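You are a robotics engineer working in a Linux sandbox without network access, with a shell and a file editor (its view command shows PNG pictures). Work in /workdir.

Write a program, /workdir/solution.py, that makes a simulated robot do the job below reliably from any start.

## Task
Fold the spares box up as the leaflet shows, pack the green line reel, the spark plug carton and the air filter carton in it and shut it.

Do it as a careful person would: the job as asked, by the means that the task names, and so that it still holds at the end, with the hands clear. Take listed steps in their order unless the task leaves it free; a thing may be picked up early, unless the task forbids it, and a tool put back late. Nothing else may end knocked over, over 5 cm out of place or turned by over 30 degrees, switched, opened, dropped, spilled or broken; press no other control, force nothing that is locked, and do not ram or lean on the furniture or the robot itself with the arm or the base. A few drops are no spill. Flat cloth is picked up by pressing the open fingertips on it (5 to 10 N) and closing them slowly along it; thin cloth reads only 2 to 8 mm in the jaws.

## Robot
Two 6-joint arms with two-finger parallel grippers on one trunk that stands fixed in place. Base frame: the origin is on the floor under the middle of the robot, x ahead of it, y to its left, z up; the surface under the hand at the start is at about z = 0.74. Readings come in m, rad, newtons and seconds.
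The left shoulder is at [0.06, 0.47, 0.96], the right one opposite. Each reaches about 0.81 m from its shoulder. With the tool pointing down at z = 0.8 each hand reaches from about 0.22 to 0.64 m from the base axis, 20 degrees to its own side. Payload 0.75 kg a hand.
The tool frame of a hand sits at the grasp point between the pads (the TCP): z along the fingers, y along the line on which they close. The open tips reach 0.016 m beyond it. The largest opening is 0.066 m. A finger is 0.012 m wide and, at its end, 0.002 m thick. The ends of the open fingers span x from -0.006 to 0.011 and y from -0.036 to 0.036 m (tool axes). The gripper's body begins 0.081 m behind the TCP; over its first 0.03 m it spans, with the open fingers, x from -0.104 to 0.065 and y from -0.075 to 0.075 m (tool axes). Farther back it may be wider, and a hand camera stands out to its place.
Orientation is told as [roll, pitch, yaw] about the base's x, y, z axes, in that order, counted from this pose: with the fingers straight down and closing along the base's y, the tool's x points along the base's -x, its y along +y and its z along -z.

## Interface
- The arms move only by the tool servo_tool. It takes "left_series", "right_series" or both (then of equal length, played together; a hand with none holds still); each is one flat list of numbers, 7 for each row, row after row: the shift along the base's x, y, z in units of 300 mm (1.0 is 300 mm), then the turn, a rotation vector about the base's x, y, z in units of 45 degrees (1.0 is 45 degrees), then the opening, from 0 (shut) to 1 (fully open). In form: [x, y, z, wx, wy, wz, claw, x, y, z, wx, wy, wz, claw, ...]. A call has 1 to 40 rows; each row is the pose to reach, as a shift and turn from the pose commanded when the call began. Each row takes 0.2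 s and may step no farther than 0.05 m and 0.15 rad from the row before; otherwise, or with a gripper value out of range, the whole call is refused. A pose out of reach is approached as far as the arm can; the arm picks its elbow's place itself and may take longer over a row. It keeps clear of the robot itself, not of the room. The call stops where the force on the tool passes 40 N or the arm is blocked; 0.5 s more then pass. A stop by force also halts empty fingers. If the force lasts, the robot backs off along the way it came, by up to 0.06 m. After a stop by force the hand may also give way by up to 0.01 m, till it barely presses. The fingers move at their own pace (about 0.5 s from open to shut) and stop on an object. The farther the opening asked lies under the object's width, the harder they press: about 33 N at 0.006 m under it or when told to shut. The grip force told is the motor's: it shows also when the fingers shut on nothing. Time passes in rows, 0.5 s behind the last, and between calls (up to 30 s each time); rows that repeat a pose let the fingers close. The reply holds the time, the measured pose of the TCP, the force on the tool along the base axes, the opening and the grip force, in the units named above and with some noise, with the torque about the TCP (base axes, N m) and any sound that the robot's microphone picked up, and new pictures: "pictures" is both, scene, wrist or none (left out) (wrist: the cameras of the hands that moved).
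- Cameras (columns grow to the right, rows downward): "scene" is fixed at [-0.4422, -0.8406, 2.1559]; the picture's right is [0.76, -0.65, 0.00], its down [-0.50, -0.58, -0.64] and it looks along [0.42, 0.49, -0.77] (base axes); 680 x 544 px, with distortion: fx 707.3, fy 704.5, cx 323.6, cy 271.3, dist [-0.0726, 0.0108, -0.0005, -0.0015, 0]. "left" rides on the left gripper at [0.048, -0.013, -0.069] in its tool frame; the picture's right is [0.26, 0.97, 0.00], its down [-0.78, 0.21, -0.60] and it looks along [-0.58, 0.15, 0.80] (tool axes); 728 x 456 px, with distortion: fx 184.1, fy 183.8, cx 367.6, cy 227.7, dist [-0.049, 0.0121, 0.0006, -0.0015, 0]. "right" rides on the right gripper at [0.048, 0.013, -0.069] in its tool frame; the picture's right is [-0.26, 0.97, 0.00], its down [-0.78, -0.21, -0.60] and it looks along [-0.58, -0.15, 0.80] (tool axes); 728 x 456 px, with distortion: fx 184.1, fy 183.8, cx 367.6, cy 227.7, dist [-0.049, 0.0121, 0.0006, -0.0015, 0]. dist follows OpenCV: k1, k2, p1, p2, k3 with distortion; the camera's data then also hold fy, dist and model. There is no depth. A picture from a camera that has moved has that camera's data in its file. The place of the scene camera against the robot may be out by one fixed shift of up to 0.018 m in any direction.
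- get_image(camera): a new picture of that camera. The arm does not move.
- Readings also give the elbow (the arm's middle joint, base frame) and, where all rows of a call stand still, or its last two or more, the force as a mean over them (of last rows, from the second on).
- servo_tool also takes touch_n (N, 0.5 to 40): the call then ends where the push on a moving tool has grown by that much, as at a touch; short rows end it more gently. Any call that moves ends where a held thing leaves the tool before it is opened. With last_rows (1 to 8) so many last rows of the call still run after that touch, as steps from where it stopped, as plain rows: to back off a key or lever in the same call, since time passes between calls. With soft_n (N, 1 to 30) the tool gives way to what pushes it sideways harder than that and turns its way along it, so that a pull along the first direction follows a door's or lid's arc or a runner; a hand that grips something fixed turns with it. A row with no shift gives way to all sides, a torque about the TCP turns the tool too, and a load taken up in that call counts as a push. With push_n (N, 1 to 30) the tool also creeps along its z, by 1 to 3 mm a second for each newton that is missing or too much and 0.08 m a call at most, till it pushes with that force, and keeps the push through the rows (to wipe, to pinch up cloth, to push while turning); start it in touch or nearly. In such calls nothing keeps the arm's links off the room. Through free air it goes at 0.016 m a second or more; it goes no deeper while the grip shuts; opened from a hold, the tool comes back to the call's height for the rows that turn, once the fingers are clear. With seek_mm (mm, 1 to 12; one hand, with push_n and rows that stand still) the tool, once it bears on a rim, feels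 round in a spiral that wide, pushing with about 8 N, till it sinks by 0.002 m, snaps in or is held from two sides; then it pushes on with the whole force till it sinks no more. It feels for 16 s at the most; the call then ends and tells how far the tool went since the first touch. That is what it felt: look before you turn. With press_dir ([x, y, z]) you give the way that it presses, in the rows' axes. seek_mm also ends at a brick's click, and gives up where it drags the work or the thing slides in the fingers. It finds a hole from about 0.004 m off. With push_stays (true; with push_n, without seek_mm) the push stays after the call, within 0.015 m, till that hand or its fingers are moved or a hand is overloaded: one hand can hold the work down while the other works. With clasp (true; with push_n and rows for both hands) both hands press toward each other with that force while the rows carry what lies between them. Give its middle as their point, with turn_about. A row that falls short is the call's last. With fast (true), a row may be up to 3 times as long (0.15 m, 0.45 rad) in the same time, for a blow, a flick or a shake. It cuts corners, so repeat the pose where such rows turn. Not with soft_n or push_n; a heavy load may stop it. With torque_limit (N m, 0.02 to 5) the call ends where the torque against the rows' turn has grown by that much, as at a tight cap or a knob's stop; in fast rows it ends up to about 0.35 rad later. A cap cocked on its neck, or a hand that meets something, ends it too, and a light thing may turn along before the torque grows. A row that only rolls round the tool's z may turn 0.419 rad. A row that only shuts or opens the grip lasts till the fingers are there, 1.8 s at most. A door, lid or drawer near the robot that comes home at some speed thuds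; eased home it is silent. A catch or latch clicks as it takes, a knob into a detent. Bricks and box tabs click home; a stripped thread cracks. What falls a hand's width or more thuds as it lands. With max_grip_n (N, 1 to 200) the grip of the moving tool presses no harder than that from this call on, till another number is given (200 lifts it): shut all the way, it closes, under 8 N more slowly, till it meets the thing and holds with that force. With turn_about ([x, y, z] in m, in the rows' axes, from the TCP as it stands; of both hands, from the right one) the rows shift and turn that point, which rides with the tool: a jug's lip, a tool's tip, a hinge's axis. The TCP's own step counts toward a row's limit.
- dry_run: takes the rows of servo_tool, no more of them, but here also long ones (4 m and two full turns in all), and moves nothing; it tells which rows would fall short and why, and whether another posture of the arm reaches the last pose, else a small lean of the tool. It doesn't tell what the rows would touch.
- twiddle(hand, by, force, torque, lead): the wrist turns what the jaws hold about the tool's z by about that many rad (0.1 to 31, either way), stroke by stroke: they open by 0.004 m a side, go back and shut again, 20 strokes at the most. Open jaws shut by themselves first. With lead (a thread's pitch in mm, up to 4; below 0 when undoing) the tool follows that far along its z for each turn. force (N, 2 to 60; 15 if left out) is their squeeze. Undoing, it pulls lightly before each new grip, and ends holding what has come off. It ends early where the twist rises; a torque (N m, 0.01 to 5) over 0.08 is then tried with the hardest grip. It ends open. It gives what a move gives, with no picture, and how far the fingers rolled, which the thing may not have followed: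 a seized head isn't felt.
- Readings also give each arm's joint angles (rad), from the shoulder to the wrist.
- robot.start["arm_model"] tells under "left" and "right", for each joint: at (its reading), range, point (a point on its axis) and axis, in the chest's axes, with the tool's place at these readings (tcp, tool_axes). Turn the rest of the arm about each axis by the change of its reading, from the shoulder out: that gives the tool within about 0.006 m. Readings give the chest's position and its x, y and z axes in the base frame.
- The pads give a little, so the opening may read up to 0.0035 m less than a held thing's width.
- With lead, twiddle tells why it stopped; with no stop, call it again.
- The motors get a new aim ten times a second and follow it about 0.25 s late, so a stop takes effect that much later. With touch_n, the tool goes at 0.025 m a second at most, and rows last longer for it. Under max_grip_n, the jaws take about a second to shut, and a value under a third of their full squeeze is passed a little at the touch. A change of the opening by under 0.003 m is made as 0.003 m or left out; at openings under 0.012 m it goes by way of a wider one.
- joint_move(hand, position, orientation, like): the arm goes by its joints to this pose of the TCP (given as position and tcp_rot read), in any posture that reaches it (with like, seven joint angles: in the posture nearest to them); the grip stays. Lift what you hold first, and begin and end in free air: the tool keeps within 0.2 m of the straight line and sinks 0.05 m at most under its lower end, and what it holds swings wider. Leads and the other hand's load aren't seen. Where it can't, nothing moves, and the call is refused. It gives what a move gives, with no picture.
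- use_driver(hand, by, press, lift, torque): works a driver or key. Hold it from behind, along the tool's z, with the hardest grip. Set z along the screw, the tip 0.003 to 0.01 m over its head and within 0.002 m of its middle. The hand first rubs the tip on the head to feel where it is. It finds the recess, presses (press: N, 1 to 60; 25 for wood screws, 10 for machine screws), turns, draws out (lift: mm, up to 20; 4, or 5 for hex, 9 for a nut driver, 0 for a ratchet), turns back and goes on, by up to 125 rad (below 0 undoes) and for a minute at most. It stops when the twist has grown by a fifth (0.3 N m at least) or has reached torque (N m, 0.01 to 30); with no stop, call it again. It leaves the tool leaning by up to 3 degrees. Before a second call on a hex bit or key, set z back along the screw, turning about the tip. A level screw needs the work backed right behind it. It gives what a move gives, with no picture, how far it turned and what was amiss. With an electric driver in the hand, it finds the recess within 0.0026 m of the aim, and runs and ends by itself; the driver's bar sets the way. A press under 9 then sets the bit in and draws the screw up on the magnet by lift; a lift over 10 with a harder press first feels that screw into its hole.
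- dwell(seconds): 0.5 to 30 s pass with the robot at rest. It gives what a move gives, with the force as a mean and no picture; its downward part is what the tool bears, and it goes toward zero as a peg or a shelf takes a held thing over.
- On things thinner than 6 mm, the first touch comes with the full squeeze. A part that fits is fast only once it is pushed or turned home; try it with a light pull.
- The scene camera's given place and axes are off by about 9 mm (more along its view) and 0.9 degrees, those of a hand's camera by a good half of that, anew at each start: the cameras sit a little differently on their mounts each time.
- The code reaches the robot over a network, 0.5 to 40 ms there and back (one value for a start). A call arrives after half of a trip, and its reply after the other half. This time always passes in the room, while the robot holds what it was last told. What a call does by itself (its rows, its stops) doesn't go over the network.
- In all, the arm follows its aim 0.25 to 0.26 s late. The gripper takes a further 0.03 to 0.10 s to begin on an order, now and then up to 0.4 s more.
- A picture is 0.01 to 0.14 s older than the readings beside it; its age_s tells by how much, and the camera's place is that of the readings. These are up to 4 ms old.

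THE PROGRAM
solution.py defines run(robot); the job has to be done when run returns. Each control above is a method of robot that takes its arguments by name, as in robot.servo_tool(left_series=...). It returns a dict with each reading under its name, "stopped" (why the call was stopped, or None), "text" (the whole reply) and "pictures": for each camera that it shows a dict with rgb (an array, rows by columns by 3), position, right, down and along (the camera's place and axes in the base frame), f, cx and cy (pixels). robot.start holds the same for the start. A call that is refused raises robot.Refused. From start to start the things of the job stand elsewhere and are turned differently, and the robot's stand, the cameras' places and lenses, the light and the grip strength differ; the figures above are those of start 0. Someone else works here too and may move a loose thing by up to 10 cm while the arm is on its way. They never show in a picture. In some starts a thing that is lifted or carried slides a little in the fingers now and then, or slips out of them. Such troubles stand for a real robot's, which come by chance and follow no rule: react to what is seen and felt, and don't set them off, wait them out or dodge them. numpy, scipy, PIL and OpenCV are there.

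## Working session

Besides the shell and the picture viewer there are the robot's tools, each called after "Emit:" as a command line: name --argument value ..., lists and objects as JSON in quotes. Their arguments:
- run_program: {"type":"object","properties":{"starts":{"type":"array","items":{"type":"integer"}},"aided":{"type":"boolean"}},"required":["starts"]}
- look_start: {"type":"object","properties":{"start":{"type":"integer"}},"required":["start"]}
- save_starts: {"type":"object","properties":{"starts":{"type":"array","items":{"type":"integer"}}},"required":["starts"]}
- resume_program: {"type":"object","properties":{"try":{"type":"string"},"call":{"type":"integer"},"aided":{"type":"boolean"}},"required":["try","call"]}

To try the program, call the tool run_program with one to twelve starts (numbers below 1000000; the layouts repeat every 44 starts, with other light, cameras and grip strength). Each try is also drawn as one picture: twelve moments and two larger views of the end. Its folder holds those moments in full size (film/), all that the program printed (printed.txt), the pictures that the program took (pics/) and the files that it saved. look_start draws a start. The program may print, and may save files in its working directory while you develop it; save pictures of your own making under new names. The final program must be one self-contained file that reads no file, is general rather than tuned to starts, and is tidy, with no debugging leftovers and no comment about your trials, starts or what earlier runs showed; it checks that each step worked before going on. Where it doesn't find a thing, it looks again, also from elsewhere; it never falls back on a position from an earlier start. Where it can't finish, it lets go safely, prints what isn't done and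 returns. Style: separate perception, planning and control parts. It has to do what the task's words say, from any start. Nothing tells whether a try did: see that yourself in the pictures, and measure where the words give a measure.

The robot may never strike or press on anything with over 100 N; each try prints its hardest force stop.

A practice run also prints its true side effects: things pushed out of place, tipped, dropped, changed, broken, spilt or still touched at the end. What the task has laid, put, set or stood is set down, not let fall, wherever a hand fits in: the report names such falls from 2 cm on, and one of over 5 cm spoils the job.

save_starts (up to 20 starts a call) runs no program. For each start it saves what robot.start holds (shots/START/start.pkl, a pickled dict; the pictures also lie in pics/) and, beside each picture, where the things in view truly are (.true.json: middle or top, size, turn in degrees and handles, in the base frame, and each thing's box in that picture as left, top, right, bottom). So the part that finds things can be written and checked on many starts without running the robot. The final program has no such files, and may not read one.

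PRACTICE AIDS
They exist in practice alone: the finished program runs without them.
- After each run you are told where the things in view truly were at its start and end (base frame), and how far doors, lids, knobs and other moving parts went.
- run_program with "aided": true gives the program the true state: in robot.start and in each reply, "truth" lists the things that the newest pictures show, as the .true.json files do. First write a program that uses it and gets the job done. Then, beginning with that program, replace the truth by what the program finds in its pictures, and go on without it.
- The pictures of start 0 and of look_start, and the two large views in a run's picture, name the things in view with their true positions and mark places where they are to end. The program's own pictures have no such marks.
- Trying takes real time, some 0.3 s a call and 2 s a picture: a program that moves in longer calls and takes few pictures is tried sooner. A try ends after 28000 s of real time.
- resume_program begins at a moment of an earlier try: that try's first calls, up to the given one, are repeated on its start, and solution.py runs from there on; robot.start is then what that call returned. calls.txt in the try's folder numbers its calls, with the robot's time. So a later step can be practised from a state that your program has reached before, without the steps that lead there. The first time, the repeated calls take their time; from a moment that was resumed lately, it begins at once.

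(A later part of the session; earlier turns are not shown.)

Emit:
resume_program --try "107_start275" --call 26

```text
start 275: the program ran to its end; ended at 41 s after 2 calls; force stops 0; side effects: none; picture: runs/110_start275/film.png
truly, at the start (base frame, m): spares box middle [0.333, -0.069, 0.741], turned 170.0 degrees; green line reel middle [0.23, 0.14, 0.749], turned -102.0 degrees; spares box inside top [0.332, -0.071, 0.743], turned 170.0 degrees; spark plug carton middle [0.345, 0.21, 0.749], turned -102.0 degrees; air filter carton middle [0.443, 0.18, 0.748], turned -87.0 degrees; spares box inner wall middle [0.359, 0.074, 0.741], turned to 0.0 degrees (shut 90.0, open 0.0); spares box wall top middle [0.354, 0.049, 0.741], turned to -0.0 degrees (shut 90.0, open 0.0); spares box right side middle [0.23, -0.051, 0.741], turned to 0.0 degrees (shut 90.0, open 0.0); spares box right back ear middle [0.214, -0.143, 0.741], turned to 0.0 degrees (shut 90.0, open 0.0); spares box back wall middle [0.316, -0.162, 0.741], turned to -0.0 degrees (shut 90.0, open 0.0); spares box front wall middle [0.35, 0.023, 0.741], turned to -0.0 degrees (shut 90.0, open 0.0); spares box right front ear middle [0.248, 0.045, 0.741], turned to -0.0 degrees (shut 90.0, open 0.0); spares box right lid wing middle [0.207, -0.235, 0.741], turned to 0.0 degrees (shut 90.0, open 0.0); spares box lid middle [0.3, -0.25, 0.741], turned to -0.0 degrees (shut 90.0, open 0.0); spares box left side middle [0.435, -0.088, 0.741], turned to 0.0 degrees (shut 90.0, open 0.0); spares box left back ear middle [0.418, -0.18, 0.741], turned to 0.0 degrees (shut 90.0, open 0.0)
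truly, at the end (base frame, m): spares box middle [0.333, -0.069, 0.741], turned 170.0 degrees; green line reel middle [0.391, 0.289, 0.749], turned -96.0 degrees; spares box inside top [0.332, -0.071, 0.743], turned 170.0 degrees; spark plug carton middle [0.345, 0.21, 0.749], turned -102.0 degrees; air filter carton middle [0.443, 0.18, 0.748], turned -87.0 degrees; spares box lid middle [0.3, -0.25, 0.741], turned to -0.0 degrees (shut 90.0, open 0.0); spares box lid flap middle [0.284, -0.333, 0.741], turned to 0.0 degrees (shut 90.0, open 0.0); spares box left lid wing middle [0.391, -0.269, 0.741], turned to 0.0 degrees (shut 90.0, open 0.0); spares box inner wall middle [0.359, 0.074, 0.741], turned to 0.0 degrees (shut 90.0, open 0.0); spares box back wall middle [0.316, -0.162, 0.741], turned to -0.0 degrees (shut 90.0, open 0.0); spares box right lid wing middle [0.207, -0.235, 0.741], turned to 0.0 degrees (shut 90.0, open 0.0); spares box left back ear middle [0.418, -0.18, 0.741], turned to 0.0 degrees (shut 90.0, open 0.0); spares box wall top middle [0.354, 0.049, 0.741], turned to -0.0 degrees (shut 90.0, open 0.0); spares box right back ear middle [0.214, -0.143, 0.741], turned to 0.0 degrees (shut 90.0, open 0.0); spares box front wall middle [0.35, 0.023, 0.741], turned to -0.0 degrees (shut 90.0, open 0.0); spares box right front ear middle [0.248, 0.045, 0.741], turned to -0.0 degrees (shut 90.0, open 0.0)
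truly, parts that move: spares box inner wall turns from 90 (shut) to 0 (open) degrees: 0 at the start, 0 to 0 on the way, 0 at the end; spares box wall top turns from 90 (shut) to 0 (open) degrees: -0 at the start, -0 to -0 on the way, -0 at the end; spares box right side turns from 90 (shut) to 0 (open) degrees: 0 at the start, 0 to 0 on the way, 0 at the end; spares box right back ear turns from 90 (shut) to 0 (open) degrees: 0 at the start, 0 to 0 on the way, 0 at the end; spares box back wall turns from 90 (shut) to 0 (open) degrees: -0 at the start, -0 to -0 on the way, -0 at the end; spares box front wall turns from 90 (shut) to 0 (open) degrees: -0 at the start, -0 to -0 on the way, -0 at the end; spares box right front ear turns from 90 (shut) to 0 (open) degrees: -0 at the start, -0 to -0 on the way, -0 at the end; spares box right lid wing turns from 90 (shut) to 0 (open) degrees: 0 at the start, 0 to 0 on the way, 0 at the end
stopped in row 2 (left hand): the held thing left the tool; the commanded pose is now the measured one
t: 41.2
left_position: [0.3811, 0.2895, 0.7746]
left_tcp_rot: [0.019, 0.014, 3.089]
left_contact_force: [-1.3, 0.3, 0.1]
left_ft_torque: [-0.06, -0.06, -0.05]
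left_width: 0.035
left_grasp_force: 0.5
left_joint angles: [0.506, 0.422, 0.0, 2.047, 0.019, 0.651, -2.704]
left_elbow: [0.2151, 0.384, 1.209]
right_position: [0.3284, -0.286, 0.9244]
right_tcp_rot: [0.278, 0.11, 0.006]
right_contact_force: [-0.3, 0.7, -1.3]
right_ft_torque: [-0.03, 0.05, 0.0]
right_width: 0.066
right_grasp_force: 0.0
right_joint angles: [0.421, -0.014, 0.0, 2.091, 0.34, 1.077, 0.265]
right_elbow: [0.1101, -0.4469, 1.261]
left joints allow a turn about the tool's z of: [0.349, -5.76]
chest position: [-0.0, 0.0, 0.96]
chest axes: [[1.0, 0.0, 0.0], [0.0, 1.0, 0.0], [0.0, 0.0, 1.0]]
stopped in row 2 (left hand): the held thing left the tool; the commanded pose is now the measured one
```

Emit:
resume_program --try "107_start261" --call 56

```text
start 261: the program ran to its end; ended at 70 s after 2 calls; force stops 0; side effects: none; picture: runs/111_start261/film.png
truly, at the start (base frame, m): spares box middle [0.333, -0.122, 0.741], turned 174.0 degrees; green line reel middle [0.235, 0.107, 0.749], turned -84.0 degrees; spares box inside top [0.333, -0.123, 0.743], turned 174.0 degrees; spark plug carton middle [0.3, 0.1, 0.749], turned -94.0 degrees; air filter carton middle [0.441, 0.15, 0.748], turned -98.0 degrees; spares box inner wall middle [0.348, 0.023, 0.741], turned to 0.0 degrees (shut 90.0, open 0.0); spares box wall top middle [0.345, -0.002, 0.741], turned to -0.0 degrees (shut 90.0, open 0.0); spares box front wall middle [0.343, -0.028, 0.741], turned to -0.0 degrees (shut 90.0, open 0.0); spares box right front ear middle [0.239, -0.015, 0.741], turned to -0.0 degrees (shut 90.0, open 0.0); spares box back wall middle [0.324, -0.215, 0.741], turned to -0.0 degrees (shut 90.0, open 0.0); spares box right side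 middle [0.23, -0.111, 0.741], turned to 0.0 degrees (shut 90.0, open 0.0); spares box left side middle [0.437, -0.132, 0.741], turned to 0.0 degrees (shut 90.0, open 0.0); spares box right back ear middle [0.221, -0.205, 0.741], turned to 0.0 degrees (shut 90.0, open 0.0); spares box left front ear middle [0.446, -0.036, 0.741], turned to -0.0 degrees (shut 90.0, open 0.0); spares box left back ear middle [0.428, -0.225, 0.741], turned to 0.0 degrees (shut 90.0, open 0.0); spares box leaflet middle [0.587, -0.162, 0.873], turned -92.0 degrees
truly, at the end (base frame, m): spares box middle [0.333, -0.122, 0.741], turned 174.0 degrees; green line reel middle [0.343, 0.338, 0.749], turned -85.0 degrees; spares box inside top [0.333, -0.123, 0.743], turned 174.0 degrees; spark plug carton middle [0.296, 0.101, 0.749], turned -94.0 degrees; air filter carton middle [0.441, 0.15, 0.748], turned -98.0 degrees; spares box inner wall middle [0.348, 0.023, 0.741], turned to 0.0 degrees (shut 90.0, open 0.0); spares box lid middle [0.315, -0.304, 0.741], turned to -0.0 degrees (shut 90.0, open 0.0); spares box wall top middle [0.345, -0.002, 0.741], turned to -0.0 degrees (shut 90.0, open 0.0); spares box right front ear middle [0.239, -0.015, 0.741], turned to -0.0 degrees (shut 90.0, open 0.0); spares box back wall middle [0.324, -0.215, 0.741], turned to -0.0 degrees (shut 90.0, open 0.0); spares box left lid wing middle [0.409, -0.316, 0.741], turned to 0.0 degrees (shut 90.0, open 0.0); spares box lid flap middle [0.307, -0.388, 0.741], turned to 0.0 degrees (shut 90.0, open 0.0); spares box front wall middle [0.343, -0.028, 0.741], turned to -0.0 degrees (shut 90.0, open 0.0); spares box right lid wing middle [0.222, -0.298, 0.741], turned to 0.0 degrees (shut 90.0, open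 0.0); spares box left back ear middle [0.428, -0.225, 0.741], turned to 0.0 degrees (shut 90.0, open 0.0); spares box right back ear middle [0.221, -0.205, 0.741], turned to 0.0 degrees (shut 90.0, open 0.0)
truly, parts that move: spares box inner wall turns from 90 (shut) to 0 (open) degrees: 0 at the start, 0 to 0 on the way, 0 at the end; spares box wall top turns from 90 (shut) to 0 (open) degrees: -0 at the start, -0 to -0 on the way, -0 at the end; spares box front wall turns from 90 (shut) to 0 (open) degrees: -0 at the start, -0 to -0 on the way, -0 at the end; spares box right front ear turns from 90 (shut) to 0 (open) degrees: -0 at the start, -0 to -0 on the way, -0 at the end; spares box back wall turns from 90 (shut) to 0 (open) degrees: -0 at the start, -0 to -0 on the way, -0 at the end; spares box right side turns from 90 (shut) to 0 (open) degrees: 0 at the start, 0 to 0 on the way, 0 at the end; spares box left side turns from 90 (shut) to 0 (open) degrees: 0 at the start, 0 to 0 on the way, 0 at the end; spares box right back ear turns from 90 (shut) to 0 (open) degrees: 0 at the start, 0 to 0 on the way, 0 at the end
stopped in row 6 (left hand): the held thing left the tool; the commanded pose is now the measured one
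t: 69.8
left_position: [0.2902, 0.1595, 0.7993]
left_tcp_rot: [0.106, 0.164, 1.505]
left_contact_force: [-0.7, 1.7, 0.1]
left_ft_torque: [-0.02, -0.03, 0.01]
left_width: 0.0
left_grasp_force: 0.0
left_joint angles: [0.834, 0.398, 0.0, 1.986, 0.286, 0.74, 2.119]
left_elbow: [0.1748, 0.3431, 1.2127]
right_position: [0.3293, -0.2928, 0.9219]
right_tcp_rot: [0.237, 0.133, -0.036]
right_contact_force: [0.9, 0.3, 0.4]
right_ft_torque: [-0.06, 0.02, 0.05]
right_width: 0.066
right_grasp_force: 0.0
right_joint angles: [0.415, -0.003, 0.0, 2.082, 0.305, 1.096, 0.321]
right_elbow: [0.1131, -0.4461, 1.26]
left joints allow a turn about the tool's z of: [5.061, -0.873]
chest position: [-0.0, 0.0001, 0.9599]
chest axes: [[1.0, 0.0, 0.0], [0.0, 1.0, 0.0], [0.0, 0.0, 1.0]]
stopped in row 6 (left hand): the held thing left the tool; the commanded pose is now the measured one
```

```bash
cd /workdir && cp x/final_107.py solution.py; for d in $(ls -d runs/* | sort | tail -2); do echo $d; grep -v "^right\|chest\|elbow\|joint" $d/printed.txt; done
```

```text
runs/110_start275
stopped in row 2 (left hand): the held thing left the tool; the commanded pose is now the measured one
t: 41.2
left_position: [0.3811, 0.2895, 0.7746]
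left_tcp_rot: [0.019, 0.014, 3.089]
left_contact_force: [-1.3, 0.3, 0.1]
left_ft_torque: [-0.06, -0.06, -0.05]
left_width: 0.035
left_grasp_force: 0.5
stopped in row 2 (left hand): the held thing left the tool; the commanded pose is now the measured one
runs/111_start261
stopped in row 6 (left hand): the held thing left the tool; the commanded pose is now the measured one
t: 69.8
left_position: [0.2902, 0.1595, 0.7993]
left_tcp_rot: [0.106, 0.164, 1.505]
left_contact_force: [-0.7, 1.7, 0.1]
left_ft_torque: [-0.02, -0.03, 0.01]
left_width: 0.0
left_grasp_force: 0.0
stopped in row 6 (left hand): the held thing left the tool; the commanded pose is now the measured one
```

```bash
cd /workdir && python3 - <<'E'
import glob,cv2,numpy as np
d='runs/107_start220'
calls=[l.split() for l in open(d+'/calls.txt')]
imgcalls=[int(c[0]) for c in calls if c[-1]=='get_image']
ps=sorted(glob.glob(d+'/pics/*.png'),key=lambda p:int(p.split('/')[-1].split('_')[0]))
ps=[p for p in ps if not p.split('/')[-1].startswith('000')]
print(len(ps),len(imgcalls))
sel=[(c,p) for c,p in zip(imgcalls,ps) if 450<=c<=530 and 'left' in p][:12]
ims=[]
for c,p in sel:
    a=np.ascontiguousarray(cv2.resize(cv2.imread(p),(546,342))); cv2.putText(a,'call %d'%c,(5,22),0,.7,(0,255,255),2); ims.append(a)
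while len(ims)%3: ims.append(ims[0]*0)
cv2.imwrite('v/b.png',np.vstack([np.hstack(ims[i:i+3]) for i in range(0,len(ims),3)]))
E
```

```text
114 114
```

View /workdir/v/b.png

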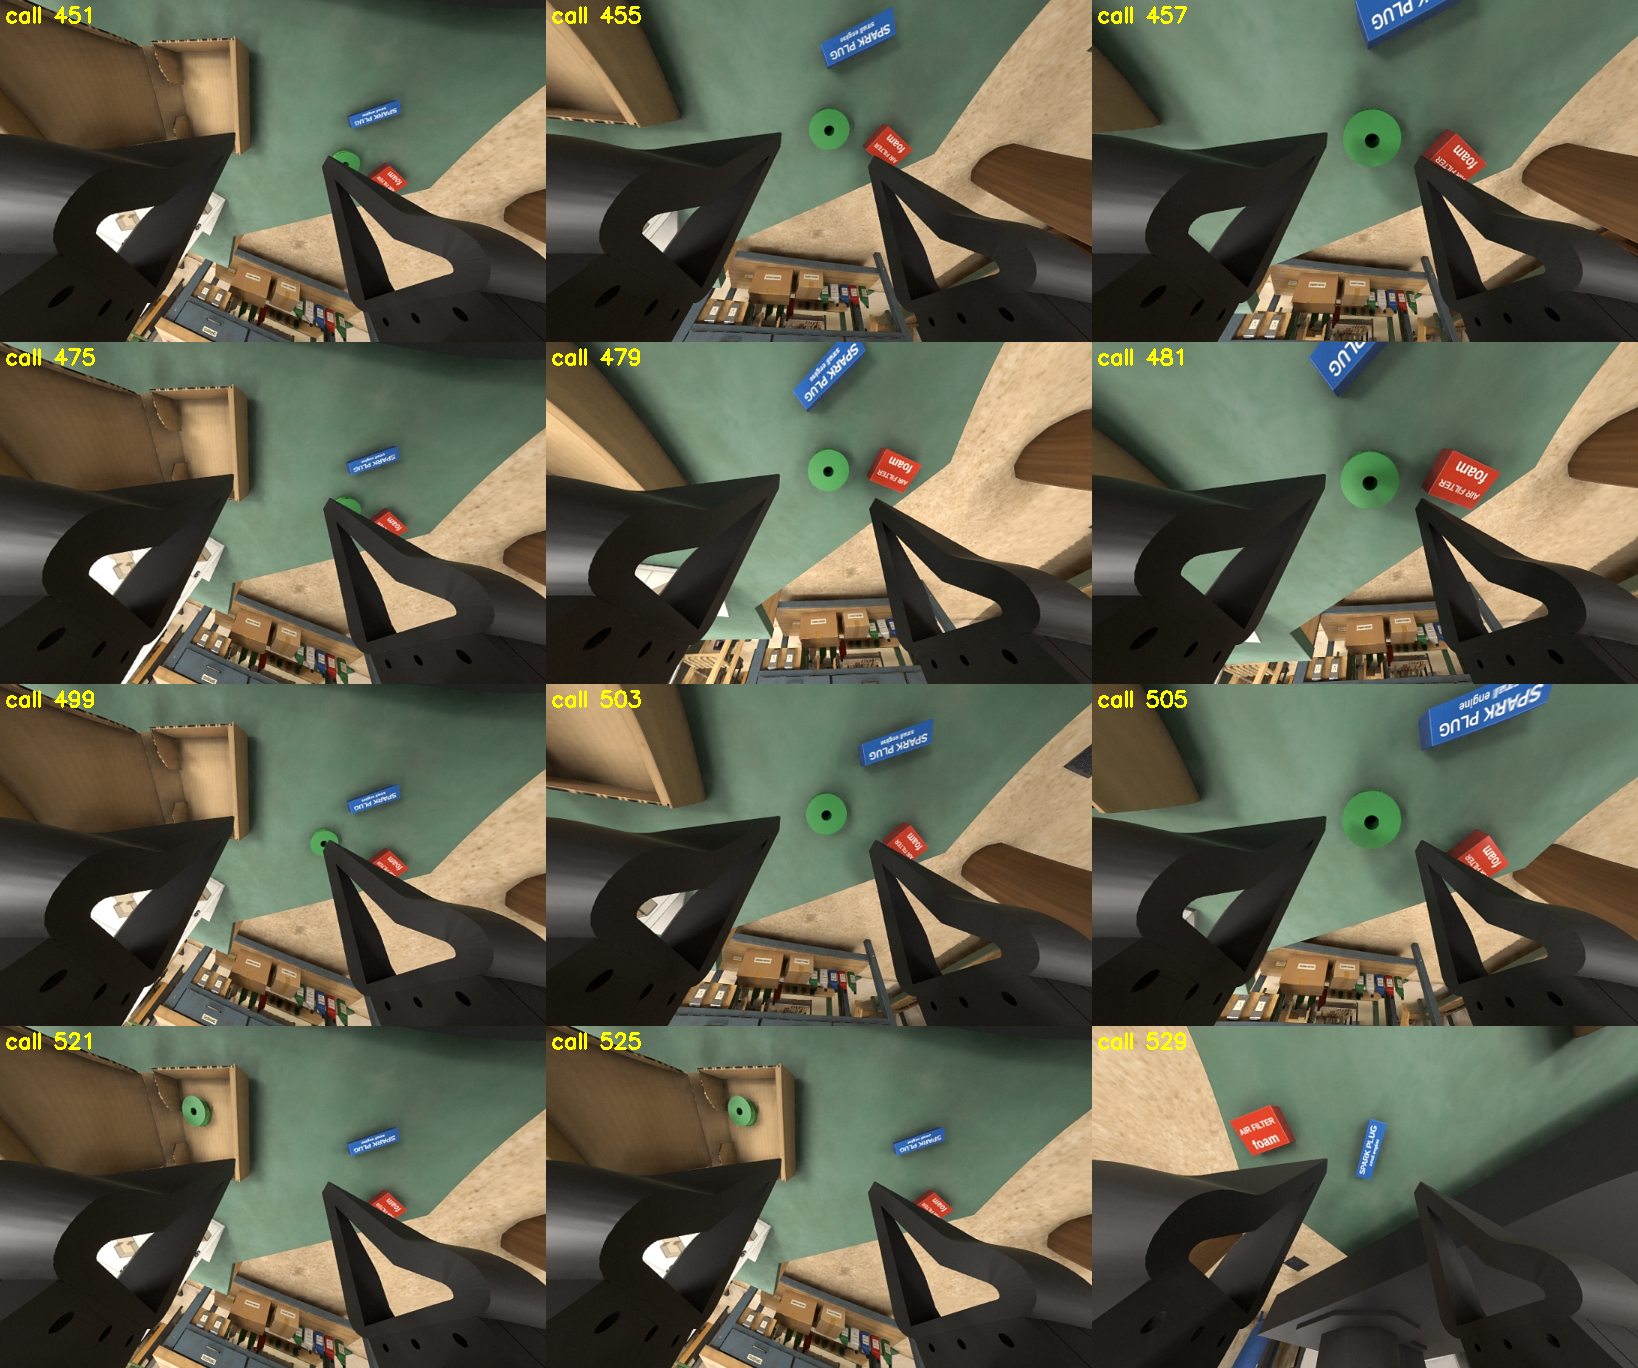

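```bash
cd /workdir && cmp solution.py runs/107_start220/solution.py && cmp solution.py runs/107_start275/solution.py && echo identical; python3 -m py_compile solution.py && wc -l solution.py; grep -nE "truth|open\(|pickle|imwrite|imread|TODO|debug" solution.py; grep -n "print(" solution.py
```

```text
identical
2185 solution.py
1769:                print(f'Not done ({reason}):', ', '.join(name for name, _ in tasks[k:]))
```

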